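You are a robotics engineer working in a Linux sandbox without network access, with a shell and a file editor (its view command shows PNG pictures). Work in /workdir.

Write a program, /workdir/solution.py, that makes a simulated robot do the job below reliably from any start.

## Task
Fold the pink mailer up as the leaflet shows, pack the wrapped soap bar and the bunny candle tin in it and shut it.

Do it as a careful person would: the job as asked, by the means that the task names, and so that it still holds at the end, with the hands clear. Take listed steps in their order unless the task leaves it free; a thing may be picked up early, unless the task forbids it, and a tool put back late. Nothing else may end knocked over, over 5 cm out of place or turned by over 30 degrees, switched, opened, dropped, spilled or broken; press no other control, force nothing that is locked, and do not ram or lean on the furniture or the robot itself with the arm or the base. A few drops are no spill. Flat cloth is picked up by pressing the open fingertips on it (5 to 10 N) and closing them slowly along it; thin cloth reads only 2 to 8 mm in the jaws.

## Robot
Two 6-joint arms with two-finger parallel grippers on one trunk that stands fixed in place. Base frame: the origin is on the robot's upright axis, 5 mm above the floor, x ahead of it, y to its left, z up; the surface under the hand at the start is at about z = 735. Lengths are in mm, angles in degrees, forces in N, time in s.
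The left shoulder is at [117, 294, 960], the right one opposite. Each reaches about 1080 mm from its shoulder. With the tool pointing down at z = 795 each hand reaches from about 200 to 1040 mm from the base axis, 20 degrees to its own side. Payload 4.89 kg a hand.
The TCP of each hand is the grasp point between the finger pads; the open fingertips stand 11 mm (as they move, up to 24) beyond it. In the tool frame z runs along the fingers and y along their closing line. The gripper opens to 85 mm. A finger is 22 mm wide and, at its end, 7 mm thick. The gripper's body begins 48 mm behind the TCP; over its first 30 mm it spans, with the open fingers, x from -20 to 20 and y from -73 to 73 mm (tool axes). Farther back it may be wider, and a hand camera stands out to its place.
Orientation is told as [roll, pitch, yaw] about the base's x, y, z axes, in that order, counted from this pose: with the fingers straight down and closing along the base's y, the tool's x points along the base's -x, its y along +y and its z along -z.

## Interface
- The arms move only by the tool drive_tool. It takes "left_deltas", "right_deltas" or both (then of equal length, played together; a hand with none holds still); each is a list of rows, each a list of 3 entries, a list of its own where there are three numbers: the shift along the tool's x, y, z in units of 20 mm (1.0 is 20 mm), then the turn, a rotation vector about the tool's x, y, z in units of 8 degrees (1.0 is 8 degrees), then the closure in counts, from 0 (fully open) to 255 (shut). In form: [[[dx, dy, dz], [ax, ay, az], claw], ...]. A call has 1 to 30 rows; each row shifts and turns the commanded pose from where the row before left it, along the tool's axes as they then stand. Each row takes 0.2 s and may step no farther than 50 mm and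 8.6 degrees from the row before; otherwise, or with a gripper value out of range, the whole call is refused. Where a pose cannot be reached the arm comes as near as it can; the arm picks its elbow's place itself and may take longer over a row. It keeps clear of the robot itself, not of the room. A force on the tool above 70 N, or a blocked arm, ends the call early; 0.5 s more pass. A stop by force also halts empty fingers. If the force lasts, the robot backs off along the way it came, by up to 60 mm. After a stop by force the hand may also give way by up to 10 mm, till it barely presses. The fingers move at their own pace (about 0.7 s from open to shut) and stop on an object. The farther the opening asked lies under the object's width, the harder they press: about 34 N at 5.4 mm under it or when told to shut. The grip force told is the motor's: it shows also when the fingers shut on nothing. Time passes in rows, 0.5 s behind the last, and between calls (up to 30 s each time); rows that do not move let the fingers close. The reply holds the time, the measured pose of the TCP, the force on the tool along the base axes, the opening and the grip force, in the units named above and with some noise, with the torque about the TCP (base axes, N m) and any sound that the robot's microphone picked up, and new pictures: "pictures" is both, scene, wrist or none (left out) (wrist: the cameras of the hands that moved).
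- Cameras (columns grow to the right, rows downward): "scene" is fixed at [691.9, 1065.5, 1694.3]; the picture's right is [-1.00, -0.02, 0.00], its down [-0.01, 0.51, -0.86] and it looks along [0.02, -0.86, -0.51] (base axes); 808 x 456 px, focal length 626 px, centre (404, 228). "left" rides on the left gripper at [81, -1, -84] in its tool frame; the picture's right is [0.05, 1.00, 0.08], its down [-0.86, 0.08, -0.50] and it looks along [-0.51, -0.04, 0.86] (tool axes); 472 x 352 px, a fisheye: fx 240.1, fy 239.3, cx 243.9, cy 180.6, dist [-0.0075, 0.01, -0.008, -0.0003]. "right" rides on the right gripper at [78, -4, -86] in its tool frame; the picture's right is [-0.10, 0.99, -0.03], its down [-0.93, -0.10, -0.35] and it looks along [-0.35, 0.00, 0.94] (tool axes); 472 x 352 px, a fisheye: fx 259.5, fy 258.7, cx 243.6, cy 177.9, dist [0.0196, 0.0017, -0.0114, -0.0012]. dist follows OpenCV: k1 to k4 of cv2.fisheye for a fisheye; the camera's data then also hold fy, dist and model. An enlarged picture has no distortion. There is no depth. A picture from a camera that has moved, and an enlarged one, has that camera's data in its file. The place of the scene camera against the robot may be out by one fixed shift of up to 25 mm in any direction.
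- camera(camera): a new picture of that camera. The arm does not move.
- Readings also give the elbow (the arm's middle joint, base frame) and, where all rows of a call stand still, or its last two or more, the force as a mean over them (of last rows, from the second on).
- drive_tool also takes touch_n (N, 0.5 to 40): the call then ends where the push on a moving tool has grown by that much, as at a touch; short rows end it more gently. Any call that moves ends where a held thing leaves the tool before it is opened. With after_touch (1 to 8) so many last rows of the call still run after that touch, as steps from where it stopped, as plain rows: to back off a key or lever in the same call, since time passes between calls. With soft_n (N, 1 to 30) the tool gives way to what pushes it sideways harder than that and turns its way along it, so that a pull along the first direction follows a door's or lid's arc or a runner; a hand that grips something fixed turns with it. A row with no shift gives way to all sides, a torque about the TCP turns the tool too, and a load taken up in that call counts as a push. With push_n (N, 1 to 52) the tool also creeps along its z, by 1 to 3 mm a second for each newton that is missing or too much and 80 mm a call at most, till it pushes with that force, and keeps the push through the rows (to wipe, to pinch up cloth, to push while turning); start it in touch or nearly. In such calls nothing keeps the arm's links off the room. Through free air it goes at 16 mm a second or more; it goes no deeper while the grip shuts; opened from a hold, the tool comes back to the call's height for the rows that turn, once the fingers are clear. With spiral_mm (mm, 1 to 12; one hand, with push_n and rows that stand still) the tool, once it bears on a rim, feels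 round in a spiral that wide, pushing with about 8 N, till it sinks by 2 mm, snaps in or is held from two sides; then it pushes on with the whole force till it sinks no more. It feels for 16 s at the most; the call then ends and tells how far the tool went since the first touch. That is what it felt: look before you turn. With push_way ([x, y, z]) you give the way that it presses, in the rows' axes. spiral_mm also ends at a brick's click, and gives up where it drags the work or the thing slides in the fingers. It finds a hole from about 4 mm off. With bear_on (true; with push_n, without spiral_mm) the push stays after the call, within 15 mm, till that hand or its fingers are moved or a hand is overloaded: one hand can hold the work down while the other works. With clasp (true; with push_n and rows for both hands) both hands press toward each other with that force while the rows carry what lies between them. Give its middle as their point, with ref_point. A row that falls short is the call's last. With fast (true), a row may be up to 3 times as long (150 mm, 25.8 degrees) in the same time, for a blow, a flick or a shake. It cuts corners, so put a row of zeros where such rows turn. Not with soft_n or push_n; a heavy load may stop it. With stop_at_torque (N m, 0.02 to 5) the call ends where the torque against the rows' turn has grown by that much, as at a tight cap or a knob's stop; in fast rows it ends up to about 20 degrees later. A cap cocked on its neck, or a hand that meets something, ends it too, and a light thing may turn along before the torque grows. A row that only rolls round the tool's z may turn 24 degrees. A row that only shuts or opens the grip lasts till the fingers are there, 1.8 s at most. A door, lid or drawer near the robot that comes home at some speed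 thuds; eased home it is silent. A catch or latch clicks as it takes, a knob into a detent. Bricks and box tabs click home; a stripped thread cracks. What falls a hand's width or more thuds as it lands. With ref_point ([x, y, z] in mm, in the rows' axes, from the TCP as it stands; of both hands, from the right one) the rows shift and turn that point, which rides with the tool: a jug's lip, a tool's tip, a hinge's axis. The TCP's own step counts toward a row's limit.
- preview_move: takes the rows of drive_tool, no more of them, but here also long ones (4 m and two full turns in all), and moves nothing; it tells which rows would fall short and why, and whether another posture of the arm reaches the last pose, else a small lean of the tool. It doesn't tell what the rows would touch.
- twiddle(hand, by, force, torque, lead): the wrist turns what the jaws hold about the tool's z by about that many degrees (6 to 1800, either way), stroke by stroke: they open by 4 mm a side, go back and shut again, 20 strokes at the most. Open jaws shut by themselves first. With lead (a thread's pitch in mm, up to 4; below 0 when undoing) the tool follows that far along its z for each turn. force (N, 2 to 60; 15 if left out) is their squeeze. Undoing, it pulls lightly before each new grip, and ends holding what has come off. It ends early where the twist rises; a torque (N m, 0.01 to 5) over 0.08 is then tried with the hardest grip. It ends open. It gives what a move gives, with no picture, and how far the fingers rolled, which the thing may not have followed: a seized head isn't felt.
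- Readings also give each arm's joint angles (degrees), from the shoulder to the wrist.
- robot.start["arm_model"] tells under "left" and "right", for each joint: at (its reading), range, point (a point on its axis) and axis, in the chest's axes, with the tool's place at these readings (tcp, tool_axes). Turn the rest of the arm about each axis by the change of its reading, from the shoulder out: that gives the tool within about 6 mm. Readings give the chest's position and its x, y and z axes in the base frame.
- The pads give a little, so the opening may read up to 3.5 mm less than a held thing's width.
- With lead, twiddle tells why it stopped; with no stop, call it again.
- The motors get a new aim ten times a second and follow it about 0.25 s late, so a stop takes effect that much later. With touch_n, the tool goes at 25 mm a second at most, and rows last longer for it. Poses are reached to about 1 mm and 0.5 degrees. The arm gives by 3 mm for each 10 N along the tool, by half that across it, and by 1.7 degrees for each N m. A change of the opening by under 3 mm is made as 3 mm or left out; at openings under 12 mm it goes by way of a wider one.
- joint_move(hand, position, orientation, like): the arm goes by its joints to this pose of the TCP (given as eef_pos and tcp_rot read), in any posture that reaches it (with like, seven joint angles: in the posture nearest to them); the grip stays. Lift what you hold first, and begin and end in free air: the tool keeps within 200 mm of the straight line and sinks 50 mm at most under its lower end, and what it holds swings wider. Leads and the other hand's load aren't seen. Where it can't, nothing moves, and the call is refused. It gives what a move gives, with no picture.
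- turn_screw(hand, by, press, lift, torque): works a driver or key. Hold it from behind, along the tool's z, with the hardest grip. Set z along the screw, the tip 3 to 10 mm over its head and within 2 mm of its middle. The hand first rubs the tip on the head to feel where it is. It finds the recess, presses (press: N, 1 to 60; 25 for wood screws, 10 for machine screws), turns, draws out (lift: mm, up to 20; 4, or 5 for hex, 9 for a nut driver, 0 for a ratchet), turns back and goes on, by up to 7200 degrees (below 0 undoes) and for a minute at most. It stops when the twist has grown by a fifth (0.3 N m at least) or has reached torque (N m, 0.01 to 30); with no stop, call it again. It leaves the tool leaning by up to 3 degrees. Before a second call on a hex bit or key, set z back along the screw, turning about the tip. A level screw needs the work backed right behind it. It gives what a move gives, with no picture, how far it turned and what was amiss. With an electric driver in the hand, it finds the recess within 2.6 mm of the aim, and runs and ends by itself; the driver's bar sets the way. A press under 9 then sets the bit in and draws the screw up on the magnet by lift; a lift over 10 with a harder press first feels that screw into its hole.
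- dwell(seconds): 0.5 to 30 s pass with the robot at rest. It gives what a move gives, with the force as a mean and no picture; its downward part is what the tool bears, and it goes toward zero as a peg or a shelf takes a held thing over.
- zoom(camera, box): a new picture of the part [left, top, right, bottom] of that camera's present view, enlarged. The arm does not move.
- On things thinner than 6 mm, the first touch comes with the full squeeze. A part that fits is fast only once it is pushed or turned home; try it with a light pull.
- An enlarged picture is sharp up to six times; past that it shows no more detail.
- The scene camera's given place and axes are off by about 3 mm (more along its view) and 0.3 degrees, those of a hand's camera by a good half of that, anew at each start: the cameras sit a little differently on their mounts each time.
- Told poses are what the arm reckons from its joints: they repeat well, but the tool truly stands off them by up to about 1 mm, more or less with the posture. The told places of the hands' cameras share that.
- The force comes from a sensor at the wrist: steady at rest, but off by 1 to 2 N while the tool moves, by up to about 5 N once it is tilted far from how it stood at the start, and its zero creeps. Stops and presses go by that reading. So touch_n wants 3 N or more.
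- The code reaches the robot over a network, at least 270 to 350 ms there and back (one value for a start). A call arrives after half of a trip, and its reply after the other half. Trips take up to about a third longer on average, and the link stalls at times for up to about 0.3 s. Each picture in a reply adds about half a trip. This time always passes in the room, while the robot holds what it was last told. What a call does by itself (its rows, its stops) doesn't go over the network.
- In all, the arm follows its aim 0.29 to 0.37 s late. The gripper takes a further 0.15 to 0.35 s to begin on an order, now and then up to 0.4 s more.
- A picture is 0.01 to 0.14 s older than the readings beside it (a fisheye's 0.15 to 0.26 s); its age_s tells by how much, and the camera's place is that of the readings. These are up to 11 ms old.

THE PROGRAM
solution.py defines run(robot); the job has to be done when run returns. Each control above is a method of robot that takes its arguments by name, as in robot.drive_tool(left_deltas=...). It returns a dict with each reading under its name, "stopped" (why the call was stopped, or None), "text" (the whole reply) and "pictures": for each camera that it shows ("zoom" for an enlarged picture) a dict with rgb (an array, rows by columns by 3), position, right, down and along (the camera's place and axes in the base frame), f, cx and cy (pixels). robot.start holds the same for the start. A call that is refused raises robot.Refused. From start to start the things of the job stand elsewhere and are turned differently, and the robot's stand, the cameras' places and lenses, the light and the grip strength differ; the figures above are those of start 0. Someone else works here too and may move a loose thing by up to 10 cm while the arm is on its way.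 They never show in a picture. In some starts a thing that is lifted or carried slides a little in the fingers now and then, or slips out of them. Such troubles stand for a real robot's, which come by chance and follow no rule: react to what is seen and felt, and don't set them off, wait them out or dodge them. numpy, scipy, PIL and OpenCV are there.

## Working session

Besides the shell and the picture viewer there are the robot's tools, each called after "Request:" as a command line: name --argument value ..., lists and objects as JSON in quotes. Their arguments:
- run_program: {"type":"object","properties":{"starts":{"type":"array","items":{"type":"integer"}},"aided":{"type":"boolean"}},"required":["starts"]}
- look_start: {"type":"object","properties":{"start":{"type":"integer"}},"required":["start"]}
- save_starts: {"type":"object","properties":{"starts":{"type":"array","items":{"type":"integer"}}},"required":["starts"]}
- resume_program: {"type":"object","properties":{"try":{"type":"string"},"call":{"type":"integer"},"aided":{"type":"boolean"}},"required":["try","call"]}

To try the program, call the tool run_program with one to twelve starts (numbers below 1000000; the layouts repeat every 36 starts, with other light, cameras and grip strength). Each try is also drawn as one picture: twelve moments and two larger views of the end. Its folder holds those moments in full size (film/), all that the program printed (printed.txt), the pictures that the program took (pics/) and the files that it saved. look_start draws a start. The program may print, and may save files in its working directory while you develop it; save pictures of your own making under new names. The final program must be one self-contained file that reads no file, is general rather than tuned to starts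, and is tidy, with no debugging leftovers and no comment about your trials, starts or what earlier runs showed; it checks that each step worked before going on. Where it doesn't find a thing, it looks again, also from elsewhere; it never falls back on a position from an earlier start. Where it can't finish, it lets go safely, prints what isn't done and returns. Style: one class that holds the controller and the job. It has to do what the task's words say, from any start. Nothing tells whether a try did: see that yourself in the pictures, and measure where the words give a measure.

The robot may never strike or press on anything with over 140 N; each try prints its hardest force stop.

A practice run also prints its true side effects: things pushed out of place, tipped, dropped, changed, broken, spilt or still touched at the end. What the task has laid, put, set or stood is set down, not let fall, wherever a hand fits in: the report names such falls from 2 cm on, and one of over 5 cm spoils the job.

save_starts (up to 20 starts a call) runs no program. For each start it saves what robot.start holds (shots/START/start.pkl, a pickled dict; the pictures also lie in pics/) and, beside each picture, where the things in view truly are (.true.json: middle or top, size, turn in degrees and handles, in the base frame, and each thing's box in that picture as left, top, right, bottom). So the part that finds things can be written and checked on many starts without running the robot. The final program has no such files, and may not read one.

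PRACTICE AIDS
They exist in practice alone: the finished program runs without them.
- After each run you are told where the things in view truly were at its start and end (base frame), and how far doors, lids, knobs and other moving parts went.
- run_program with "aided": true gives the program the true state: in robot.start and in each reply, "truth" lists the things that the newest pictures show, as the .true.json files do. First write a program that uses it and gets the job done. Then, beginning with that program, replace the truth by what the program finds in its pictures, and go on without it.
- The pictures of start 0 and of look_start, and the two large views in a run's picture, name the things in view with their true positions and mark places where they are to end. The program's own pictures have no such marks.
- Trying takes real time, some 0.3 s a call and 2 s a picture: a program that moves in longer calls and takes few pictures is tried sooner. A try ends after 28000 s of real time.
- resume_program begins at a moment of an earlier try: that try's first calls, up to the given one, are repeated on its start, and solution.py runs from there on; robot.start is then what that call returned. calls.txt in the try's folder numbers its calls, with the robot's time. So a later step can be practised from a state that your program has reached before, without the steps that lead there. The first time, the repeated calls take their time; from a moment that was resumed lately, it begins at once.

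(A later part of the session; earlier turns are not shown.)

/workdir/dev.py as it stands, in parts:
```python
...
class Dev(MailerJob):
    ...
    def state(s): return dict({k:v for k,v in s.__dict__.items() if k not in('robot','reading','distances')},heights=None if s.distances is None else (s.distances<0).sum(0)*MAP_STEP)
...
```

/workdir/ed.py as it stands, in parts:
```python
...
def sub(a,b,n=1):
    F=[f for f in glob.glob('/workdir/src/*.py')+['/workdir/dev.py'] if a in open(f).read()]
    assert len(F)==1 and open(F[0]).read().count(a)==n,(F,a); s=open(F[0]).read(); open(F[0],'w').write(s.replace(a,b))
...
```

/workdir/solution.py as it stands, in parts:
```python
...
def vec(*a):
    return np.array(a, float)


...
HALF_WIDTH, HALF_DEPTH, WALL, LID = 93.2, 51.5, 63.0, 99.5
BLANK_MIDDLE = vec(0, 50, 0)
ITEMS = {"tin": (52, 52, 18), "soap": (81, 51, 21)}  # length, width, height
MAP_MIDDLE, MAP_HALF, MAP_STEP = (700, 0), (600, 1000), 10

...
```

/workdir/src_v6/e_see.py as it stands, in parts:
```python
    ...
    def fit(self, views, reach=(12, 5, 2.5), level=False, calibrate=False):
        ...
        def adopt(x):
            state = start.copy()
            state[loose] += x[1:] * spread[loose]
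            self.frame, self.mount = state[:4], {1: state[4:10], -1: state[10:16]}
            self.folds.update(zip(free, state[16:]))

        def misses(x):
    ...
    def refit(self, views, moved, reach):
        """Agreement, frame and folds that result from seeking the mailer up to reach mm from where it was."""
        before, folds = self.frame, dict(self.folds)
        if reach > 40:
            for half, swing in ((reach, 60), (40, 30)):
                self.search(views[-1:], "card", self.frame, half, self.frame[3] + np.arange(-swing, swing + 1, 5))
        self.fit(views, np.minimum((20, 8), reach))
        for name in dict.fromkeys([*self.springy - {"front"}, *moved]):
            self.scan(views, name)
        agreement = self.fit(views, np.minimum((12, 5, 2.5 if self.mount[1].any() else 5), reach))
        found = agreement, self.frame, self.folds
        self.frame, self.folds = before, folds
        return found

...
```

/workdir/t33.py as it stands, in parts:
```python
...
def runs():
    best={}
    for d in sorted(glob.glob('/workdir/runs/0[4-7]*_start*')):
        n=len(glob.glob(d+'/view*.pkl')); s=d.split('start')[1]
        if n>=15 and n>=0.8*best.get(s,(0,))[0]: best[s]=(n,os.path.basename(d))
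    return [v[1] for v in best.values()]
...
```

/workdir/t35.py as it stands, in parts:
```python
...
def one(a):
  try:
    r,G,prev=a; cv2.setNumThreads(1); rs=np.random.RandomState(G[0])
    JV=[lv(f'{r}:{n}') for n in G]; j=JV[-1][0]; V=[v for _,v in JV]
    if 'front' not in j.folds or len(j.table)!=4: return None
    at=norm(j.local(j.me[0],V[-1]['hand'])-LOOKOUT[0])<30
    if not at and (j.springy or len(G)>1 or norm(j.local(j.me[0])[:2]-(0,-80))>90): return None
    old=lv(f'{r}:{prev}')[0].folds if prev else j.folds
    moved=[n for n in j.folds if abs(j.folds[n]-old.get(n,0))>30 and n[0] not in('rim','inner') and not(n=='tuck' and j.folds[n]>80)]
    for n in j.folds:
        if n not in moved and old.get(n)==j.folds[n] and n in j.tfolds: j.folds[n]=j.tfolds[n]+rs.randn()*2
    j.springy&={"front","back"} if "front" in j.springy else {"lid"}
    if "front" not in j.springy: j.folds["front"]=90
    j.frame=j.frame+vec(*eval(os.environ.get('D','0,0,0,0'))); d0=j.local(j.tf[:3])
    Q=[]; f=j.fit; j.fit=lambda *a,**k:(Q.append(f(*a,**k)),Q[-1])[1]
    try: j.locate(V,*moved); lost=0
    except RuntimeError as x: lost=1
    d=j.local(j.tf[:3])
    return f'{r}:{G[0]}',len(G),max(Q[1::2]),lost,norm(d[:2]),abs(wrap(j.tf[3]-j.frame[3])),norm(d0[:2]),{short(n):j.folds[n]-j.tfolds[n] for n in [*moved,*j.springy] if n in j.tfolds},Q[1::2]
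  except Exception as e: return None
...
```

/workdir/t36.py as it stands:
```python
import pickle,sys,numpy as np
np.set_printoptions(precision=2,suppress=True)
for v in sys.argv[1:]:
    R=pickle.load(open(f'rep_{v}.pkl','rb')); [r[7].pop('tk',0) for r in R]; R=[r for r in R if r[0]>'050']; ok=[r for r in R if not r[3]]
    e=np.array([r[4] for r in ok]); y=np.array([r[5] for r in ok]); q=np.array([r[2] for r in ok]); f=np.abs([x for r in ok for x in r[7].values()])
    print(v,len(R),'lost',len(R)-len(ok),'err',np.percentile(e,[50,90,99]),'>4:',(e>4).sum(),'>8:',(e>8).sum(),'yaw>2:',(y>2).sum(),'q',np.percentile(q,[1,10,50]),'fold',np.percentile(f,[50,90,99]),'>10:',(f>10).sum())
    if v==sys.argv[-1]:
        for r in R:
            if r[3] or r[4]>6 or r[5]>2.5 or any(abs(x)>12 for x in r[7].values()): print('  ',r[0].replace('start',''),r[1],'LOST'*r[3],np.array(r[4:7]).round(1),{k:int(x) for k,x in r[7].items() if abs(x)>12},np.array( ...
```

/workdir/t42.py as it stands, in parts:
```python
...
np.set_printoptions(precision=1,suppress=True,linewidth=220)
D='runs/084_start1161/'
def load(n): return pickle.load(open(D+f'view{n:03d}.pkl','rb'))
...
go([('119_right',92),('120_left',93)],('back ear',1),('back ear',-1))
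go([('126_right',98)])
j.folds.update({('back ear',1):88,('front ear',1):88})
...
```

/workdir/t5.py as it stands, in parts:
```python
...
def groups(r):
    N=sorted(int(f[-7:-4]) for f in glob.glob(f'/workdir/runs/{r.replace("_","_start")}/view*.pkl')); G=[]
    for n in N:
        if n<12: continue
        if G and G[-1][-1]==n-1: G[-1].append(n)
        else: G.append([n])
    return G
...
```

```bash
cd /workdir && sed "s/^go(\[('126_right',98)\])/j.folds['front']=171\n&/" t42.py > t43.py && python3 t43.py | cut -c1-150; cat t33.py | head -40; nproc
```

```text
['119_right', '120_left']
   reach 5 q0.64 [478.9 -12.  739.9 -78.8] {'front': 171, 'f1': -24, 'f-1': -27, 'tuck': 39, 'back': 90, 'b1': -18, 'b-1': -18}
   reach 20 q0.87 [478.9 -12.  739.9 -78.8] {'front': 78, 'f1': -24, 'f-1': -27, 'tuck': 39, 'back': 90, 'b1': -18, 'b-1': -18}
['126_right']
   reach 5 q0.58 [478.9 -12.  739.9 -78.6] {'front': 176, 'f1': -24, 'f-1': -27, 'tuck': 39, 'back': 91, 'b1': -18, 'b-1': -18}
   reach 20 q0.58 [478.9 -12.  739.9 -78.6] {'front': 171, 'f1': -24, 'f-1': -27, 'tuck': 39, 'back': 91, 'b1': -18, 'b-1': -18}
   reach 200 q0.58 [478.9 -12.  739.9 -78.6] {'front': 171, 'f1': -24, 'f-1': -27, 'tuck': 39, 'back': 91, 'b1': -18, 'b-1': -18}
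  FAIL the mailer is not where it was
['141_right', '142_left']
   reach 5 q0.62 [479.  -11.7 739.9 -78.6] {'front': 172, 'f1': 88, 'f-1': -27, 'tuck': 39, 'back': 84, 'b1': 88, 'b-1': -18}
   reach 20 q0.62 [479.  -11.7 739.9 -78.6] {'front': 172, 'f1': 88, 'f-1': -27, 'tuck': 39, 'back': 84, 'b1': 88, 'b-1': -18}
['148_left']
   reach 5 q0.51 [478.8 -11.9 739.9 -78.5] {'front': 174, 'f1': 88, 'f-1': -27, 'tuck': 39, 'back': 85, 'b1': 88, 'b-1': -18}
   reach 20 q0.51 [478.1 -11.8 739.9 -78.7] {'front': 172, 'f1': 88, 'f-1': -27, 'tuck': 39, 'back': 84, 'b1': 88, 'b-1': -18}
   reach 200 q0.51 [478.1 -11.8 739.9 -78.7] {'front': 172, 'f1': 88, 'f-1': -27, 'tuck': 39, 'back': 84, 'b1': 88, 'b-1': -18}
  FAIL the mailer is not where it was
['152_right', '153_left']
   reach 5 q0.66 [479.1 -11.8 739.9 -78.6] {'front': 170, 'f1': 88, 'f-1': -3, 'tuck': 39, 'back': 84, 'b1': 88, 'b-1': -18}
   reach 20 q0.62 [479.1 -11.8 739.9 -78.6] {'front': 175, 'f1': 88, 'f-1': -30, 'tuck': 39, 'back': 84, 'b1': 88, 'b-1': -18}
['159_left']
   reach 5 q0.51 [479.1 -12.  739.9 -78.5] {'front': 170, 'f1': 88, 'f-1': -3, 'tuck': 39, 'back': 85, 'b1': 88, 'b-1': -18}
   reach 20 q0.55 [478.  -12.1 739.9 -78.9] {'front': 162, 'f1': 88, 'f-1': -3, 'tuck': 39, 'back': 84, 'b1': 88, 'b-1': -18}
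   reach 200 q0.55 [478.  -12.1 739.9 -78.9] {'front': 162, 'f1': 88, 'f-1': -3, 'tuck': 39, 'back': 84, 'b1': 88, 'b-1': -18}
  FAIL the mailer is not where it was
['164_right', '165_left']
   reach 5 q0.74 [477.8 -12.  739.9 -78.6] {'front': 135, 'f1': 88, 'f-1': -30, 'tuck': 39, 'back': 84, 'b1': 88, 'b-1': -24}
   reach 20 q0.53 [475.7 -12.5 739.9 -78.6] {'front': 176, 'f1': 88, 'f-1': -30, 'tuck': 39, 'back': 83, 'b1': 88, 'b-1': -24}
['167_right', '168_left']
   reach 5 q0.76 [478.  -11.9 739.9 -78.7] {'front': 131, 'f1': 88, 'f-1': -30, 'tuck': 39, 'back': 84, 'b1': 88, 'b-1': -21}
   reach 20 q0.76 [478.  -11.9 739.9 -78.7] {'front': 131, 'f1': 88, 'f-1': -30, 'tuck': 39, 'back': 84, 'b1': 88, 'b-1': -21}
['171_right', '172_left']
   reach 5 q0.88 [478.4 -11.9 739.9 -78.7] {'front': 123, 'f1': 88, 'f-1': -30, 'tuck': 39, 'back': 84, 'b1': 88, 'b-1': -18}
   reach 20 q0.88 [478.4 -11.9 739.9 -78.7] {'front': 123, 'f1': 88, 'f-1': -30, 'tuck': 39, 'back': 84, 'b1': 88, 'b-1': -18}
# gather labelled pixels near the mailer's true outline
exec(open('/workdir/vw.py').read().split("if __name__")[0])
from multiprocessing import Pool
def runs():
    best={}
    for d in sorted(glob.glob('/workdir/runs/0[4-7]*_start*')):
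        n=len(glob.glob(d+'/view*.pkl')); s=d.split('start')[1]
        if n>=15 and n>=0.8*best.get(s,(0,))[0]: best[s]=(n,os.path.basename(d))
    return [v[1] for v in best.values()]
def one(a):
    cv2.setNumThreads(1)
    try: j,v=lv(a)
    except Exception as e: return None
    if not hasattr(j,'tf') or 'front' not in j.folds or j.table is None or len(j.table)!=4: return None
    folds={**j.folds,**{k:x for k,x in j.tfolds.items() if abs(x-j.folds.get(k,0))<25 or k=='front'}}
    if norm(j.tf[:2]-j.frame[:2])>15: return None
    m=silhouette(vec(*j.tf[:2],j.frame[2],j.tf[3]),folds,lambda q:project(v,q,j.mount[v['hand']]),v['pale'].shape)
    din,dout=ndimage.distance_transform_edt(m),ndimage.distance_transform_edt(1-m)
    c=v['colour']; red,yellow=c[...,0]-c[...,1],c[...,1]-c[...,2]; pale=v['pale']
    white=min(np.nanpercentile(yellow,2),0.08); wood=np.median(np.append(yellow[yellow>white+0.13],white+0.25))
    L=np.median(np.append(c[pale<0.3,1],5)); bright=c[...,1]>L-0.35
    rw=np.percentile(np.append(red[(pale<0.3)&bright],0.3),90); rm=np.median(np.append(red[(pale<0.3)&bright],0.3)); yw=np.percentile(np.append(yellow[(pale<0.3)&bright],0.3),90)
    ok=np.isfinite(v['card'])&((din>3)&(din<14)|(dout>3)&(dout<14))&(np.random.rand(*m.shape)<.12)
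    n=ok.sum()
    return a,np.c_[m[ok],red[ok],yellow[ok],c[ok,1]-L,pale[ok],v['card'][ok],np.tile([rw,wood,white,rm,yw],(n,1))].astype(np.float32)
if __name__=='__main__':
    A=[f'{r}:{f[-7:-4]}' for r in runs() for f in sorted(glob.glob(f'/workdir/runs/{r}/view*.pkl'))]
    print(len(runs()),len(A))
    with Pool(2) as P: D=[x for x in P.imap(one,A,8) if x]
    pickle.dump(D,open('pix.pkl','wb')); print(len(D),sum(len(d) for _,d in D))
2
```

```bash
cd /workdir && cat vw.py | head -40; cat ed.py; python3 - <<'E'
from ed import *
sub('''        before, folds = self.frame, dict(self.folds)
        if reach > 40:
''','''        before, folds = self.frame, dict(self.folds)
        if reach > 10 and "front" in self.springy:
            self.folds["front"] = 82
        if reach > 40:
''',1)
sub('''        """Agreement, frame and folds that result from seeking the mailer up to reach mm from where it was."""
''','''        """Agreement, frame and folds that result from seeking the mailer up to reach mm from where it was.

        The front wall is seen edge-on, so a wide search takes it up afresh from the angle at which it rests.
        """
''',1)
E
diff -r src src_v6
cat > t44.py <<'E'
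exec(open('/workdir/t35.py').read().split("if __name__")[0].replace("j.springy&=","f0=j.folds['front']=F0 or JV[-1][0].front0\n    if 'front' not in j.springy: return None\n    j.springy&=").replace("    at=norm","    j.front0=j.folds['front']\n    at=norm"))
F0=float(os.environ.get('F0',0))
if __name__=='__main__':
    A=[]
    for r in [r for r in runs() if r>'050']+['084_start1161']:
        G=groups(r); A+=[(r,g,G[i-1][0] if i else 0) for i,g in enumerate(G) if 30<g[0]<175]
    with Pool(2) as P: pickle.dump([x for x in P.imap(one,A[::int(os.environ.get('EVERY',1))],4) if x],open(sys.argv[1],'wb'))
E
(SRC=src_v6 python3 t44.py rep_o.pkl; SRC=src python3 t44.py rep_n.pkl; F0=170 EVERY=3 SRC=src python3 t44.py rep_n170.pkl; echo done) > t44.out 2>&1; python3 t36.py n170; python3 t36.py o; python3 t36.py n
```

```text
# vw.py out run:call ... : pictures with the truth outline (green) and paleness
import pickle,glob,sys,os
exec(''.join(open(f).read() for f in sorted(glob.glob('/workdir/'+os.environ.get('SRC','src')+'/[a-f]*.py'))))
np.set_printoptions(precision=1,suppress=True,linewidth=200)
TN={'front':'front wall','back':'back wall','lid':'lid','tuck':'tuck flap'}
for g in HANDS: TN.update({(k,g):NAME[g]+' '+v for k,v in {'front ear':'front ear','back ear':'back ear','outer':'outer wall','rim':'wall top','inner':'inner wall','wing':'lid wing'}.items()})
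class Rb: start=pickle.load(open('/workdir/shots/4/start.pkl','rb'))
def lv(a):
    r,n=a.split(':'); r=r.replace('_','_start') if 'start' not in r else r
    pic,me,other,st,T=pickle.load(open(f'/workdir/runs/{r}/view{int(n):03d}.pkl','rb')); g=pic['hand']
    j=MailerJob(Rb); j.__dict__.update(st); j.me=me
    v=make_view(pic,g,me,posture(-g,*stacked([other]))[2][0],j.table)
    if 'pink mailer' in T:
        m=T['pink mailer']; j.tf=vec(*m['centre'][:2],m['foot_top_z'][0],m['yaw']); j.tfolds={k:T['pink mailer '+n]['now'] for k,n in TN.items() if 'pink mailer '+n in T}
    j.T=T; return j,v
def draw(j,v):
    im=cv2.resize(v['rgb'][:,:,::-1]//np.where(np.isnan(v['pale']),2,1)[...,None].astype(np.uint8),None,fx=1.5,fy=1.5,interpolation=cv2.INTER_CUBIC)
    m=silhouette(j.frame,j.folds,lambda q:1.5*project(v,q,j.mount[v['hand']])+.25,im.shape); im[(cv2.dilate(m,np.ones((3,3)))>m)&(np.indices(m.shape).sum(0)%2==0)]=(0,255,0); return im
def sheet(ims,cols=2,f='/workdir/v/a.png'):
    ims=ims+[ims[0]*0]*(-len(ims)%cols); cv2.imwrite(f,np.vstack([np.hstack(ims[i:i+cols]) for i in range(0,len(ims),cols)]))
if __name__=='__main__': sheet([draw(*lv(a)) for a in sys.argv[1:]])
import glob
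def sub(a,b,n=1):
    F=[f for f in glob.glob('/workdir/src/*.py')+['/workdir/dev.py'] if a in open(f).read()]
    assert len(F)==1 and open(F[0]).read().count(a)==n,(F,a); s=open(F[0]).read(); open(F[0],'w').write(s.replace(a,b))
def redef(name,b):
    """replace the def of that name (in src) by text b"""
    import re
    for f in glob.glob('/workdir/src/*.py'):
        s=open(f).read(); m=re.search(r'^( *)def %s\(.*\n(?:\n*\1 .*\n)*'%name,s,re.M)
        if m: open(f,'w').write(s[:m.start()]+(b.strip('\n')+'\n'+s[m.end():] if b else s[m.end():].lstrip('\n'))); return
    assert 0,name
diff -r src/e_see.py src_v6/e_see.py
107,110c107
<         """Agreement, frame and folds that result from seeking the mailer up to reach mm from where it was.
< 
<         The front wall is seen edge-on, so a wide search takes it up afresh from the angle at which it rests.
<         """
---
>         """Agreement, frame and folds that result from seeking the mailer up to reach mm from where it was."""
112,113d108
<         if reach > 10 and "front" in self.springy:
<             self.folds["front"] = 82
Still running in the background as job /tmp/bash_jobs.1000/a116d60b4be8 (pid 20480).
```

```bash
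cd /workdir && cat t44.out | tail -3; python3 t36.py n170; python3 t36.py o; python3 t36.py n
```

```text
done
n170 172 lost 0 err [1.17 3.41 5.41] >4: 14 >8: 0 yaw>2: 0 q [0.79 0.84 0.95] fold [ 1.38  2.64 81.17] >10: 6
   054_253:102 2  [0.5 0.1 3.9] {'rfe': -122} [0.66 0.86]
   057_300:52 1  [6.9 0.1 4.9] {} [0.73 0.98]
   059_314:54 1  [6.4 0.1 3.6] {} [0.84 0.98]
   076_1128:144 2  [0.8 0.2 0.7] {'lfe': -71, 'ft': 89} [0.97 0.97]
   076_1135:134 1  [2.3 0.  1.5] {'ft': 89} [0.91 0.9 ]
   076_1135:173 2  [0.9 0.1 2.2] {'ft': 82} [0.93 0.89]
   084_1161:92 2  [1.2 0.2 3.4] {'ft': 65} [0.71 0.79]
o 501 lost 0 err [1.06 2.83 5.53] >4: 24 >8: 0 yaw>2: 0 q [0.79 0.86 0.95] fold [1.3  2.63 5.8 ] >10: 6
   053_235:53 1  [6.1 0.1 2.5] {} [0.95 0.95]
   053_247:93 2  [1. 0. 4.] {'ft': 73} [0.7  0.71]
   054_253:102 2  [0.5 0.1 3.9] {'rfe': -122} [0.85 0.86]
   054_262:71 1  [6.1 0.1 3.2] {} [0.95 0.96]
   057_300:52 1  [6.8 0.1 4.9] {} [0.98 0.98]
   059_304:43 1  [6.1 0.3 4.2] {} [0.99 0.99]
   059_314:54 1  [6.4 0.1 3.6] {} [0.98 0.98]
   076_1128:106 2  [0.7 0.2 5.7] {'ft': 29} [0.78 0.77]
   076_1135:154 1  [2.3 0.8 1.7] {'ft': 14} [0.92 0.92]
   076_1135:173 2  [0.9 0.1 2.2] {'ft': 53} [0.93 0.92]
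   084_1161:92 2  [1.2 0.2 3.4] {'ft': 60} [0.79 0.71]
n 501 lost 0 err [1.06 2.83 5.53] >4: 24 >8: 0 yaw>2: 0 q [0.79 0.86 0.95] fold [1.31 2.62 5.28] >10: 4
   053_235:53 1  [6.1 0.1 2.5] {} [0.95 0.95]
   053_247:93 2  [1. 0. 4.] {'ft': 68} [0.7  0.72]
   054_253:102 2  [0.5 0.1 3.9] {'rfe': -122} [0.85 0.86]
   054_262:71 1  [6.1 0.1 3.2] {} [0.95 0.96]
   057_300:52 1  [6.9 0.1 4.9] {} [0.98 0.98]
   059_304:43 1  [6.1 0.3 4.2] {} [0.99 0.99]
   059_314:54 1  [6.4 0.1 3.6] {} [0.98 0.98]
   076_1135:173 2  [0.9 0.1 2.2] {'ft': 53} [0.93 0.89]
   084_1161:92 2  [1.2 0.2 3.4] {'ft': 65} [0.79 0.79]
```

```bash
cd /workdir && python3 - <<'E'
from ed import *
sub('''            self.folds.update(zip(free, state[16:]))
''','''            self.folds.update(zip(free, np.minimum(state[16:], 102)))
''',1)
sub('''self.folds["front"] = 82''','''self.folds["front"] = 77''',1)
E
(SRC=src python3 t44.py rep_n2.pkl; F0=102 EVERY=2 SRC=src python3 t44.py rep_n102.pkl; echo done) > t44.out 2>&1; python3 t36.py n102; python3 t36.py n2
```

```text
n102 251 lost 0 err [1.09 2.86 4.89] >4: 9 >8: 0 yaw>2: 0 q [0.79 0.84 0.95] fold [1.38 2.65 4.65] >10: 1
   053_235:53 1  [6.1 0.1 2.5] {} [0.82 0.95]
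   059_314:54 1  [6.5 0.1 3.6] {} [0.84 0.98]
   076_1128:144 2  [0.4 0.2 0.7] {'ft': 17} [0.97 0.97]
n2 501 lost 0 err [1.06 2.87 5.53] >4: 24 >8: 0 yaw>2: 0 q [0.8  0.86 0.95] fold [1.3  2.62 4.64] >10: 2
   053_235:53 1  [6.1 0.1 2.5] {} [0.95 0.95]
   054_253:102 2  [0.5 0.1 3.9] {'rfe': -122} [0.85 0.86]
   054_262:71 1  [6.1 0.1 3.2] {} [0.95 0.96]
   057_300:52 1  [6.9 0.1 4.9] {} [0.98 0.98]
   059_304:43 1  [6.1 0.3 4.2] {} [0.99 0.99]
   059_314:54 1  [6.4 0.1 3.6] {} [0.98 0.98]
```

```bash
cd /workdir && python3 - <<'E'
from ed import *
sub('np.minimum(state[16:], 102)','np.minimum(state[16:], MOST_FOLD)',1)
sub('self.folds["front"] = 77','self.folds["front"] = SLACK_FOLD',1)
sub('''BLANK_MIDDLE = vec(0, 50, 0)
''','''BLANK_MIDDLE = vec(0, 50, 0)
SLACK_FOLD, MOST_FOLD = 77, 102  # the angles between which a creased wall comes to rest
''',1)
sub("takes it up afresh from the angle at which it rests.","takes it up afresh from where it leans out most.",1)
E
./mk final && diff solution.py final_v6.py; awk 'length>120' solution.py | wc -l; cp solution.py final_v7.py; rm -rf src_v7; cp -r src src_v7; ls runs | grep -E 'start11(6[89]|7[0-9])$' | wc -l
```

```text
209d208
< SLACK_FOLD, MOST_FOLD = 77, 102  # the angles between which a creased wall comes to rest
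989c988
<             self.folds.update(zip(free, np.minimum(state[16:], MOST_FOLD)))
---
>             self.folds.update(zip(free, state[16:]))
1064,1067c1063
<         """Agreement, frame and folds that result from seeking the mailer up to reach mm from where it was.
< 
<         The front wall is seen edge-on, so a wide search takes it up afresh from where it leans out most.
<         """
---
>         """Agreement, frame and folds that result from seeking the mailer up to reach mm from where it was."""
1069,1070d1064
<         if reach > 10 and "front" in self.springy:
<             self.folds["front"] = SLACK_FOLD
0
0
```

Request:
run_program --starts '[1168,1169,1170,1171,1172,1173,1174,1175,1176,1177,1178,1197]'

```text
start 1168: the program ran to its end; ended at 836 s after 301 calls; force stops 0; side effects: none; picture: runs/085_start1168/film.png
truly, at the start (base frame, mm): pink mailer middle [671.0, 16.0, 744.0], turned 60.0 degrees; wrapped soap bar middle [844.0, -187.0, 752.0], turned -156.0 degrees; pink mailer inside top [667.0, 18.0, 746.0], turned 60.0 degrees; bunny candle tin middle [920.0, -96.0, 751.0], turned 105.0 degrees; pink mailer right lid wing middle [580.0, 189.0, 744.0], turned to 0.0 degrees (shut 90.0, open 0.0); pink mailer right back ear middle [656.0, 154.0, 744.0], turned to 0.0 degrees (shut 90.0, open 0.0); pink mailer right inner wall middle [767.0, 184.0, 744.0], turned to -0.0 degrees (shut 90.0, open 0.0); pink mailer right wall top middle [750.0, 155.0, 744.0], turned to -0.0 degrees (shut 90.0, open 0.0); pink mailer right outer wall middle [733.0, 124.0, 744.0], turned to -0.0 degrees (shut 90.0, open 0.0); striped carousel roof middle [622.0, 469.0, 765.0], turned -63.0 degrees; pink mailer lid middle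 [528.0, 98.0, 744.0], turned to -0.0 degrees (shut 90.0, open 0.0); pink mailer back wall middle [599.0, 57.0, 744.0], turned to -0.0 degrees (shut 90.0, open 0.0); pink mailer tuck flap middle [461.0, 136.0, 744.0], turned to -0.0 degrees (shut 90.0, open 0.0); pink mailer right front ear middle [797.0, 73.0, 744.0], turned to -0.0 degrees (shut 90.0, open 0.0); pink mailer left inner wall middle [574.0, -152.0, 744.0], turned to -0.0 degrees (shut 90.0, open 0.0); flowered carousel column middle [655.0, 594.0, 795.0], turned -98.0 degrees
truly, at the end (base frame, mm): pink mailer left wall top middle [561.0, 136.0, 807.0], turned to 93.1 degrees (shut 90.0, open 0.0); pink mailer right wall top middle [564.0, -44.0, 807.0], turned to 92.1 degrees (shut 90.0, open 0.0); pink mailer left lid wing middle [563.0, 126.0, 782.0], turned to 93.6 degrees (shut 90.0, open 0.0); pink mailer right lid wing middle [565.0, -35.0, 782.0], turned to 93.0 degrees (shut 90.0, open 0.0); pink mailer left outer wall middle [561.0, 139.0, 776.0], turned to 89.6 degrees (shut 90.0, open 0.0); pink mailer right outer wall middle [564.0, -48.0, 776.0], turned to 89.6 degrees (shut 90.0, open 0.0); pink mailer left inner wall middle [561.0, 132.0, 776.0], turned to 86.3 degrees (shut 90.0, open 0.0); pink mailer right inner wall middle [564.0, -41.0, 776.0], turned to 87.3 degrees (shut 90.0, open 0.0); pink mailer lid middle [563.0, 46.0, 805.0], turned to 91.4 degrees (shut 90.0, open 0.0); pink mailer front wall middle [511.0, 45.0, 775.0], turned to 89.2 degrees (shut 90.0, open 0.0); pink mailer back wall middle [613.0, 47.0, 776.0], turned to 91.2 degrees (shut 90.0, open 0.0); striped carousel roof middle [622.0, 469.0, 765.0], turned -63.0 degrees
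truly, parts that move: pink mailer right lid wing turns from 90 (shut) to 0 (open) degrees: 0 at the start, 0 to 163.3 on the way, 93 at the end; pink mailer right back ear turns from 90 (shut) to 0 (open) degrees: 0 at the start, -45.8 to 155.6 on the way, 89.5 at the end; pink mailer right inner wall turns from 90 (shut) to 0 (open) degrees: -0 at the start, -0 to 131.3 on the way, 87.3 at the end; pink mailer right wall top turns from 90 (shut) to 0 (open) degrees: -0 at the start, -0.8 to 94.3 on the way, 92.1 at the end; pink mailer right outer wall turns from 90 (shut) to 0 (open) degrees: -0 at the start, -0.4 to 90.5 on the way, 89.6 at the end; pink mailer lid turns from 90 (shut) to 0 (open) degrees: -0 at the start, -3.6 to 91.5 on the way, 91.4 at the end; pink mailer back wall turns from 90 (shut) to 0 (open) degrees: -0 at the start, -0 to 152.7 on the way, 91.2 at the end; pink mailer tuck flap turns from 90 (shut) to 0 (open) degrees: -0 at the start, -0 to 118.3 on the way, 88.1 at the end
The mailer is packed and shut.

start 1169: the program ran to its end; ended at 839 s after 316 calls; force stops 0; side effects: none; picture: runs/085_start1169/film.png
truly, at the start (base frame, mm): pink mailer middle [752.0, -99.0, 748.0], turned 16.0 degrees; wrapped soap bar middle [865.0, -448.0, 756.0], turned 116.0 degrees; pink mailer inside top [751.0, -95.0, 749.0], turned 16.0 degrees; bunny candle tin middle [1039.0, 91.0, 756.0], turned -164.0 degrees; pink mailer left lid wing middle [605.0, 29.0, 748.0], turned to 0.0 degrees (shut 90.0, open 0.0); pink mailer tuck flap middle [684.0, 133.0, 748.0], turned to -0.0 degrees (shut 90.0, open 0.0); pink mailer lid middle [706.0, 59.0, 748.0], turned to -0.0 degrees (shut 90.0, open 0.0); pink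 mailer left back ear middle [621.0, -52.0, 748.0], turned to 0.0 degrees (shut 90.0, open 0.0); pink mailer back wall middle [729.0, -19.0, 748.0], turned to -0.0 degrees (shut 90.0, open 0.0); pink mailer right lid wing middle [807.0, 88.0, 748.0], turned to 0.0 degrees (shut 90.0, open 0.0); pink mailer left outer wall middle [632.0, -134.0, 748.0], turned to -0.0 degrees (shut 90.0, open 0.0); pink mailer left wall top middle [598.0, -144.0, 748.0], turned to -0.0 degrees (shut 90.0, open 0.0); pink mailer left inner wall middle [566.0, -154.0, 748.0], turned to -0.0 degrees (shut 90.0, open 0.0); pink mailer left front ear middle [667.0, -209.0, 748.0], turned to -0.0 degrees (shut 90.0, open 0.0); pink mailer right back ear middle [837.0, 10.0, 748.0], turned to 0.0 degrees (shut 90.0, open 0.0); pink mailer front wall middle [775.0, -179.0, 748.0], turned to 0.0 degrees (shut 90.0, open 0.0)
truly, at the end (base frame, mm): pink mailer left wall top middle [569.0, 49.0, 811.0], turned to 93.3 degrees (shut 90.0, open 0.0); pink mailer right wall top middle [566.0, -131.0, 811.0], turned to 92.0 degrees (shut 90.0, open 0.0); pink mailer left lid wing middle [571.0, 40.0, 786.0], turned to 92.6 degrees (shut 90.0, open 0.0); pink mailer right lid wing middle [568.0, -123.0, 785.0], turned to 91.7 degrees (shut 90.0, open 0.0); pink mailer left outer wall middle [569.0, 52.0, 780.0], turned to 89.6 degrees (shut 90.0, open 0.0); pink mailer right outer wall middle [566.0, -135.0, 780.0], turned to 89.6 degrees (shut 90.0, open 0.0); pink mailer left inner wall middle [569.0, 45.0, 780.0], turned to 86.0 degrees (shut 90.0, open 0.0); pink mailer right inner wall middle [566.0, -128.0, 780.0], turned to 87.4 degrees (shut 90.0, open 0.0); pink mailer lid middle [568.0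, -41.0, 809.0], turned to 91.4 degrees (shut 90.0, open 0.0); pink mailer front wall middle [516.0, -40.0, 779.0], turned to 89.2 degrees (shut 90.0, open 0.0); pink mailer back wall middle [619.0, -42.0, 779.0], turned to 91.2 degrees (shut 90.0, open 0.0)
truly, parts that move: pink mailer left lid wing turns from 90 (shut) to 0 (open) degrees: 0 at the start, 0 to 162.9 on the way, 92.6 at the end; pink mailer tuck flap turns from 90 (shut) to 0 (open) degrees: -0 at the start, -0 to 116.8 on the way, 88.1 at the end; pink mailer lid turns from 90 (shut) to 0 (open) degrees: -0 at the start, -2.7 to 91.5 on the way, 91.4 at the end; pink mailer left back ear turns from 90 (shut) to 0 (open) degrees: 0 at the start, -32.8 to 158.3 on the way, 89.5 at the end; pink mailer back wall turns from 90 (shut) to 0 (open) degrees: -0 at the start, -0 to 149.7 on the way, 91.2 at the end; pink mailer right lid wing turns from 90 (shut) to 0 (open) degrees: 0 at the start, -0.1 to 161.3 on the way, 91.7 at the end; pink mailer left outer wall turns from 90 (shut) to 0 (open) degrees: -0 at the start, -0.2 to 90.5 on the way, 89.6 at the end; pink mailer left wall top turns from 90 (shut) to 0 (open) degrees: -0 at the start, -0.8 to 94.5 on the way, 93.3 at the end
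The mailer is packed and shut.

start 1170: the program ran to its end; ended at 841 s after 309 calls; force stops 0; side effects: none; picture: runs/085_start1170/film.png
truly, at the start (base frame, mm): pink mailer middle [699.0, -204.0, 744.0], turned 120.0 degrees; wrapped soap bar middle [740.0, -633.0, 753.0], turned 106.0 degrees; pink mailer inside top [696.0, -206.0, 746.0], turned 120.0 degrees; bunny candle tin middle [890.0, -57.0, 751.0], turned -103.0 degrees; pink mailer right inner wall middle [603.0, -36.0, 744.0], turned to -0.0 degrees (shut 90.0, open 0.0); pink mailer right wall top middle [620.0, -66.0, 744.0], turned to -0.0 degrees (shut 90.0, open 0.0); pink mailer right outer wall middle [637.0, -96.0, 744.0], turned to -0.0 degrees (shut 90.0, open 0.0); pink mailer right front ear middle [714.0, -66.0, 744.0], turned to -0.0 degrees (shut 90.0, open 0.0); pink mailer right back ear middle [573.0, -147.0, 744.0], turned to 0.0 degrees (shut 90.0, open 0.0); pink mailer tuck flap middle [489.0, -325.0, 744.0], turned to -0.0 degrees (shut 90.0, open 0.0); striped carousel roof middle [867.0, 155.0, 769.0], turned -92.0 degrees; pink mailer front wall middle [771.0, -163.0, 744.0], turned to 0.0 degrees (shut 90.0, open 0.0); pink mailer left lid wing middle [609.0, -377.0, 744.0], turned to 0.0 degrees (shut 90.0, open 0.0); pink mailer lid middle [557.0, -286.0, 744.0], turned to -0.0 degrees (shut 90.0, open 0.0); pink mailer right lid wing middle [505.0, -195.0, 744.0], turned to 0.0 degrees (shut 90.0, open 0.0); pink mailer back wall middle [627.0, -246.0, 744.0], turned to -0.0 degrees (shut 90.0, open 0.0)
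truly, at the end (base frame, mm): pink mailer right wall top middle [570.0, -245.0, 807.0], turned to 91.5 degrees (shut 90.0, open 0.0); pink mailer left wall top middle [570.0, -64.0, 807.0], turned to 92.6 degrees (shut 90.0, open 0.0); pink mailer right lid wing middle [572.0, -235.0, 782.0], turned to 92.9 degrees (shut 90.0, open 0.0); pink mailer left lid wing middle [572.0, -73.0, 782.0], turned to 92.3 degrees (shut 90.0, open 0.0); pink mailer right outer wall middle [570.0, -248.0, 776.0], turned to 89.6 degrees (shut 90.0, open 0.0); pink mailer left outer wall middle [570.0, -61.0, 776.0], turned to 89.6 degrees (shut 90.0, open 0.0); pink mailer right inner wall middle [570.0, -241.0, 776.0], turned to 87.8 degrees (shut 90.0, open 0.0); pink mailer left inner wall middle [570.0, -68.0, 776.0], turned to 86.7 degrees (shut 90.0, open 0.0); pink mailer lid middle [570.0, -155.0, 805.0], turned to 91.4 degrees (shut 90.0, open 0.0); pink mailer front wall middle [518.0, -155.0, 776.0], turned to 89.2 degrees (shut 90.0, open 0.0); pink mailer back wall middle [621.0, -155.0, 776.0], turned to 91.2 degrees (shut 90.0, open 0.0); striped carousel roof middle [867.0, 155.0, 769.0], turned -92.0 degrees
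truly, parts that move: pink mailer right inner wall turns from 90 (shut) to 0 (open) degrees: -0 at the start, -0 to 134.9 on the way, 87.8 at the end; pink mailer right wall top turns from 90 (shut) to 0 (open) degrees: -0 at the start, -0.7 to 94.9 on the way, 91.5 at the end; pink mailer right outer wall turns from 90 (shut) to 0 (open) degrees: -0 at the start, -0.1 to 90.6 on the way, 89.6 at the end; pink mailer right front ear turns from 90 (shut) to 0 (open) degrees: -0 at the start, -51.1 to 167 on the way, 89.4 at the end; pink mailer right back ear turns from 90 (shut) to 0 (open) degrees: 0 at the start, -44.1 to 154 on the way, 89.5 at the end; pink mailer tuck flap turns from 90 (shut) to 0 (open) degrees: -0 at the start, -0 to 116.1 on the way, 88.2 at the end; pink mailer front wall turns from 90 (shut) to 0 (open) degrees: 0 at the start, 0 to 154.4 on the way, 89.2 at the end; pink mailer left lid wing turns from 90 (shut) to 0 (open) degrees: 0 at the start, 0 to 162.2 on the way, 92.3 at the end
The mailer is packed and shut.

start 1171: the program ran to its end; ended at 939 s after 338 calls; force stops 0; side effects: none; picture: runs/085_start1171/film.png
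truly, at the start (base frame, mm): pink mailer middle [640.0, -447.0, 749.0], turned 58.0 degrees; wrapped soap bar middle [705.0, -681.0, 759.0], turned 6.0 degrees; pink mailer inside top [636.0, -445.0, 750.0], turned 58.0 degrees; bunny candle tin middle [691.0, -198.0, 756.0], turned 23.0 degrees; pink mailer left inner wall middle [537.0, -612.0, 749.0], turned to -0.0 degrees (shut 90.0, open 0.0); pink mailer left wall top middle [555.0, -583.0, 749.0], turned to -0.0 degrees (shut 90.0, open 0.0); pink mailer left back ear middle [511.0, -500.0, 749.0], turned to 0.0 degrees (shut 90.0, open 0.0); pink mailer left outer wall middle [573.0, -553.0, 749.0], turned to -0.0 degrees (shut 90.0, open 0.0); pink mailer right lid wing middle [556.0, -271.0, 749.0], turned to 0.0 degrees (shut 90.0, open 0.0); pink mailer left lid wing middle [445.0, -449.0, 749.0], turned to 0.0 degrees (shut 90.0, open 0.0); pink mailer left front ear middle [649.0, -586.0, 749.0], turned to -0.0 degrees (shut 90.0, open 0.0); pink mailer tuck flap middle [434.0, -319.0, 749.0], turned to -0.0 degrees (shut 90.0, open 0.0); pink mailer back wall middle [569.0, -403.0, 749.0], turned to -0.0 degrees (shut 90.0, open 0.0); pink mailer lid middle [500.0, -360.0, 749.0], turned to -0.0 degrees (shut 90.0, open 0.0); pink mailer right back ear middle [630.0, -309.0, 749.0], turned to 0.0 degrees (shut 90.0, open 0.0); pink mailer front wall middle [710.0, -491.0, 749.0], turned to 0.0 degrees (shut 90.0, open 0.0)
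truly, at the end (base frame, mm): pink mailer left wall top middle [576.0, -120.0, 812.0], turned to 92.8 degrees (shut 90.0, open 0.0); pink mailer right wall top middle [525.0, -293.0, 812.0], turned to 93.0 degrees (shut 90.0, open 0.0); pink mailer left lid wing middle [575.0, -130.0, 787.0], turned to 93.2 degrees (shut 90.0, open 0.0); pink mailer right lid wing middle [530.0, -285.0, 787.0], turned to 92.7 degrees (shut 90.0, open 0.0); pink mailer left outer wall middle [577.0, -117.0, 781.0], turned to 89.6 degrees (shut 90.0, open 0.0); pink mailer left inner wall middle [575.0, -124.0, 781.0], turned to 86.6 degrees (shut 90.0, open 0.0); pink mailer right outer wall middle [525.0, -296.0, 781.0], turned to 89.6 degrees (shut 90.0, open 0.0); pink mailer right inner wall middle [527.0, -289.0, 781.0], turned to 86.4 degrees (shut 90.0, open 0.0); pink mailer lid middle [551.0, -207.0, 810.0], turned to 91.4 degrees (shut 90.0, open 0.0); pink mailer front wall middle [501.0, -192.0, 780.0], turned to 89.2 degrees (shut 90.0, open 0.0); pink mailer tuck flap middle [504.0, -193.0, 779.0], turned to 88.1 degrees (shut 90.0, open 0.0); pink mailer back wall middle [600.0, -221.0, 781.0], turned to 91.2 degrees (shut 90.0, open 0.0); striped carousel roof middle [775.0, 147.0, 770.0], turned -79.0 degrees
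truly, parts that move: pink mailer left inner wall turns from 90 (shut) to 0 (open) degrees: -0 at the start, -0 to 132.3 on the way, 86.6 at the end; pink mailer left wall top turns from 90 (shut) to 0 (open) degrees: -0 at the start, -0.8 to 94 on the way, 92.8 at the end; pink mailer left back ear turns from 90 (shut) to 0 (open) degrees: 0 at the start, -50.8 to 157.1 on the way, 89.5 at the end; pink mailer left outer wall turns from 90 (shut) to 0 (open) degrees: -0 at the start, -0.1 to 90.5 on the way, 89.6 at the end; pink mailer right lid wing turns from 90 (shut) to 0 (open) degrees: 0 at the start, 0 to 162.8 on the way, 92.7 at the end; pink mailer left lid wing turns from 90 (shut) to 0 (open) degrees: 0 at the start, 0 to 161.9 on the way, 93.2 at the end; pink mailer left front ear turns from 90 (shut) to 0 (open) degrees: -0 at the start, -50.1 to 159.8 on the way, 89.4 at the end; pink mailer tuck flap turns from 90 (shut) to 0 (open) degrees: -0 at the start, -0 to 116 on the way, 88.1 at the end
The mailer is packed and shut.

start 1172: the program ran to its end; ended at 842 s after 316 calls; force stops 0; side effects: none; picture: runs/085_start1172/film.png
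truly, at the start (base frame, mm): pink mailer middle [762.0, -168.0, 738.0], turned 37.0 degrees; wrapped soap bar middle [827.0, 42.0, 747.0], turned -113.0 degrees; pink mailer inside top [759.0, -165.0, 740.0], turned 37.0 degrees; bunny candle tin middle [796.0, -508.0, 745.0], turned 170.0 degrees; pink mailer tuck flap middle [615.0, 25.0, 738.0], turned to -0.0 degrees (shut 90.0, open 0.0); pink mailer lid middle [662.0, -37.0, 738.0], turned to -0.0 degrees (shut 90.0, open 0.0); pink mailer right lid wing middle [746.0, 26.0, 738.0], turned to 0.0 degrees (shut 90.0, open 0.0); pink mailer left inner wall middle [608.0, -286.0, 738.0], turned to -0.0 degrees (shut 90.0, open 0.0); pink mailer left front ear middle [722.0, -301.0, 738.0], turned to -0.0 degrees (shut 90.0, open 0.0); pink mailer left wall top middle [635.0, -265.0, 738.0], turned to -0.0 degrees (shut 90.0, open 0.0); pink mailer left lid wing middle [579.0, -101.0, 738.0], turned to 0.0 degrees (shut 90.0, open 0.0); pink mailer left outer wall middle [662.0, -244.0, 738.0], turned to -0.0 degrees (shut 90.0, open 0.0); pink mailer back wall middle [711.0, -102.0, 738.0], turned to -0.0 degrees (shut 90.0, open 0.0); striped carousel roof middle [757.0, 247.0, 759.0], turned -129.0 degrees; pink mailer right back ear middle [802.0, -35.0, 738.0], turned to 0.0 degrees (shut 90.0, open 0.0); pink mailer left back ear middle [623.0, -171.0, 738.0], turned to 0.0 degrees (shut 90.0, open 0.0)
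truly, at the end (base frame, mm): pink mailer right wall top middle [547.0, -231.0, 801.0], turned to 91.5 degrees (shut 90.0, open 0.0); pink mailer left wall top middle [552.0, -51.0, 801.0], turned to 92.8 degrees (shut 90.0, open 0.0); pink mailer right lid wing middle [549.0, -222.0, 776.0], turned to 93.1 degrees (shut 90.0, open 0.0); pink mailer left lid wing middle [553.0, -60.0, 776.0], turned to 92.6 degrees (shut 90.0, open 0.0); pink mailer right outer wall middle [547.0, -235.0, 770.0], turned to 89.6 degrees (shut 90.0, open 0.0); pink mailer left outer wall middle [552.0, -48.0, 770.0], turned to 89.6 degrees (shut 90.0, open 0.0); pink mailer right inner wall middle [547.0, -228.0, 770.0], turned to 87.9 degrees (shut 90.0, open 0.0); pink mailer left inner wall middle [552.0, -55.0, 770.0], turned to 86.6 degrees (shut 90.0, open 0.0); pink mailer lid middle [550.0, -141.0, 799.0], turned to 91.4 degrees (shut 90.0, open 0.0); pink mailer front wall middle [498.0, -140.0, 769.0], turned to 89.2 degrees (shut 90.0, open 0.0); pink mailer back wall middle [601.0, -143.0, 770.0], turned to 91.2 degrees (shut 90.0, open 0.0); striped carousel roof middle [757.0, 247.0, 759.0], turned -129.0 degrees
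truly, parts that move: pink mailer tuck flap turns from 90 (shut) to 0 (open) degrees: -0 at the start, -0 to 114.9 on the way, 88.2 at the end; pink mailer lid turns from 90 (shut) to 0 (open) degrees: -0 at the start, -2.4 to 91.5 on the way, 91.4 at the end; pink mailer right lid wing turns from 90 (shut) to 0 (open) degrees: 0 at the start, 0 to 163.6 on the way, 93.1 at the end; pink mailer left inner wall turns from 90 (shut) to 0 (open) degrees: -0 at the start, -0 to 130.2 on the way, 86.6 at the end; pink mailer left front ear turns from 90 (shut) to 0 (open) degrees: -0 at the start, -36.4 to 160.1 on the way, 89.4 at the end; pink mailer left wall top turns from 90 (shut) to 0 (open) degrees: -0 at the start, -0.8 to 94 on the way, 92.8 at the end; pink mailer left lid wing turns from 90 (shut) to 0 (open) degrees: 0 at the start, -0.3 to 162.9 on the way, 92.6 at the end; pink mailer left outer wall turns from 90 (shut) to 0 (open) degrees: -0 at the start, -0.1 to 90.5 on the way, 89.6 at the end
The mailer is packed and shut.

start 1173: the program ran to its end; ended at 807 s after 303 calls; force stops 0; side effects: none; picture: runs/085_start1173/film.png
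truly, at the start (base frame, mm): pink mailer middle [803.0, -181.0, 750.0], turned 26.0 degrees; wrapped soap bar middle [921.0, -378.0, 759.0], turned -93.0 degrees; pink mailer inside top [801.0, -177.0, 752.0], turned 26.0 degrees; bunny candle tin middle [913.0, 230.0, 757.0], turned 149.0 degrees; pink mailer left inner wall middle [628.0, -265.0, 750.0], turned to -0.0 degrees (shut 90.0, open 0.0); pink mailer tuck flap middle [698.0, 37.0, 750.0], turned to -0.0 degrees (shut 90.0, open 0.0); pink mailer left wall top middle [658.0, -250.0, 750.0], turned to -0.0 degrees (shut 90.0, open 0.0); striped carousel roof middle [691.0, 386.0, 771.0], turned -65.0 degrees; pink mailer left outer wall middle [690.0, -235.0, 750.0], turned to -0.0 degrees (shut 90.0, open 0.0); pink mailer left front ear middle [736.0, -303.0, 750.0], turned to -0.0 degrees (shut 90.0, open 0.0); pink mailer lid middle [732.0, -33.0, 750.0], turned to -0.0 degrees (shut 90.0, open 0.0); pink mailer left back ear middle [666.0, -156.0, 750.0], turned to 0.0 degrees (shut 90.0, open 0.0); pink mailer right lid wing middle [826.0, 13.0, 750.0], turned to 0.0 degrees (shut 90.0, open 0.0); pink mailer left lid wing middle [637.0, -78.0, 750.0], turned to 0.0 degrees (shut 90.0, open 0.0); flowered carousel column middle [664.0, 528.0, 803.0], turned -33.0 degrees; pink mailer front wall middle [838.0, -256.0, 750.0], turned to 0.0 degrees (shut 90.0, open 0.0)
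truly, at the end (base frame, mm): pink mailer middle [502.0, -15.0, 750.0], turned -89.0 degrees; pink mailer left wall top middle [500.0, 75.0, 813.0], turned to 94.5 degrees (shut 90.0, open 0.0); pink mailer right wall top middle [504.0, -106.0, 813.0], turned to 92.9 degrees (shut 90.0, open 0.0); pink mailer left lid wing middle [500.0, 66.0, 791.0], turned to 91.4 degrees (shut 90.0, open 0.0); pink mailer right lid wing middle [504.0, -97.0, 791.0], turned to 91.3 degrees (shut 90.0, open 0.0); pink mailer left outer wall middle [500.0, 78.0, 782.0], turned to 89.6 degrees (shut 90.0, open 0.0); pink mailer right outer wall middle [504.0, -109.0, 782.0], turned to 89.6 degrees (shut 90.0, open 0.0); pink mailer left inner wall middle [500.0, 71.0, 782.0], turned to 84.8 degrees (shut 90.0, open 0.0); pink mailer lid middle [502.0, -15.0, 814.0], turned to 88.1 degrees (shut 90.0, open 0.0); pink mailer front wall middle [450.0, -17.0, 782.0], turned to 89.3 degrees (shut 90.0, open 0.0); pink mailer back wall middle [553.0, -14.0, 782.0], turned to 91.0 degrees (shut 90.0, open 0.0); striped carousel roof middle [691.0, 386.0, 771.0], turned -65.0 degrees
truly, parts that move: pink mailer left inner wall turns from 90 (shut) to 0 (open) degrees: -0 at the start, -0 to 105 on the way, 84.8 at the end; pink mailer tuck flap turns from 90 (shut) to 0 (open) degrees: -0 at the start, -0 to 119.2 on the way, 91.5 at the end; pink mailer left wall top turns from 90 (shut) to 0 (open) degrees: -0 at the start, -0.8 to 99.2 on the way, 94.5 at the end; pink mailer left outer wall turns from 90 (shut) to 0 (open) degrees: -0 at the start, -0.1 to 90.4 on the way, 89.6 at the end; pink mailer left front ear turns from 90 (shut) to 0 (open) degrees: -0 at the start, -18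 to 159.3 on the way, 89.4 at the end; pink mailer lid turns from 90 (shut) to 0 (open) degrees: -0 at the start, -3.2 to 91.5 on the way, 88.1 at the end; pink mailer left back ear turns from 90 (shut) to 0 (open) degrees: 0 at the start, -17.1 to 155 on the way, 89.5 at the end; pink mailer right lid wing turns from 90 (shut) to 0 (open) degrees: 0 at the start, 0 to 160.9 on the way, 91.3 at the end
The mailer is packed and shut.

start 1174: the program ran to its end; ended at 860 s after 318 calls; force stops 0; side effects: none; picture: runs/085_start1174/film.png
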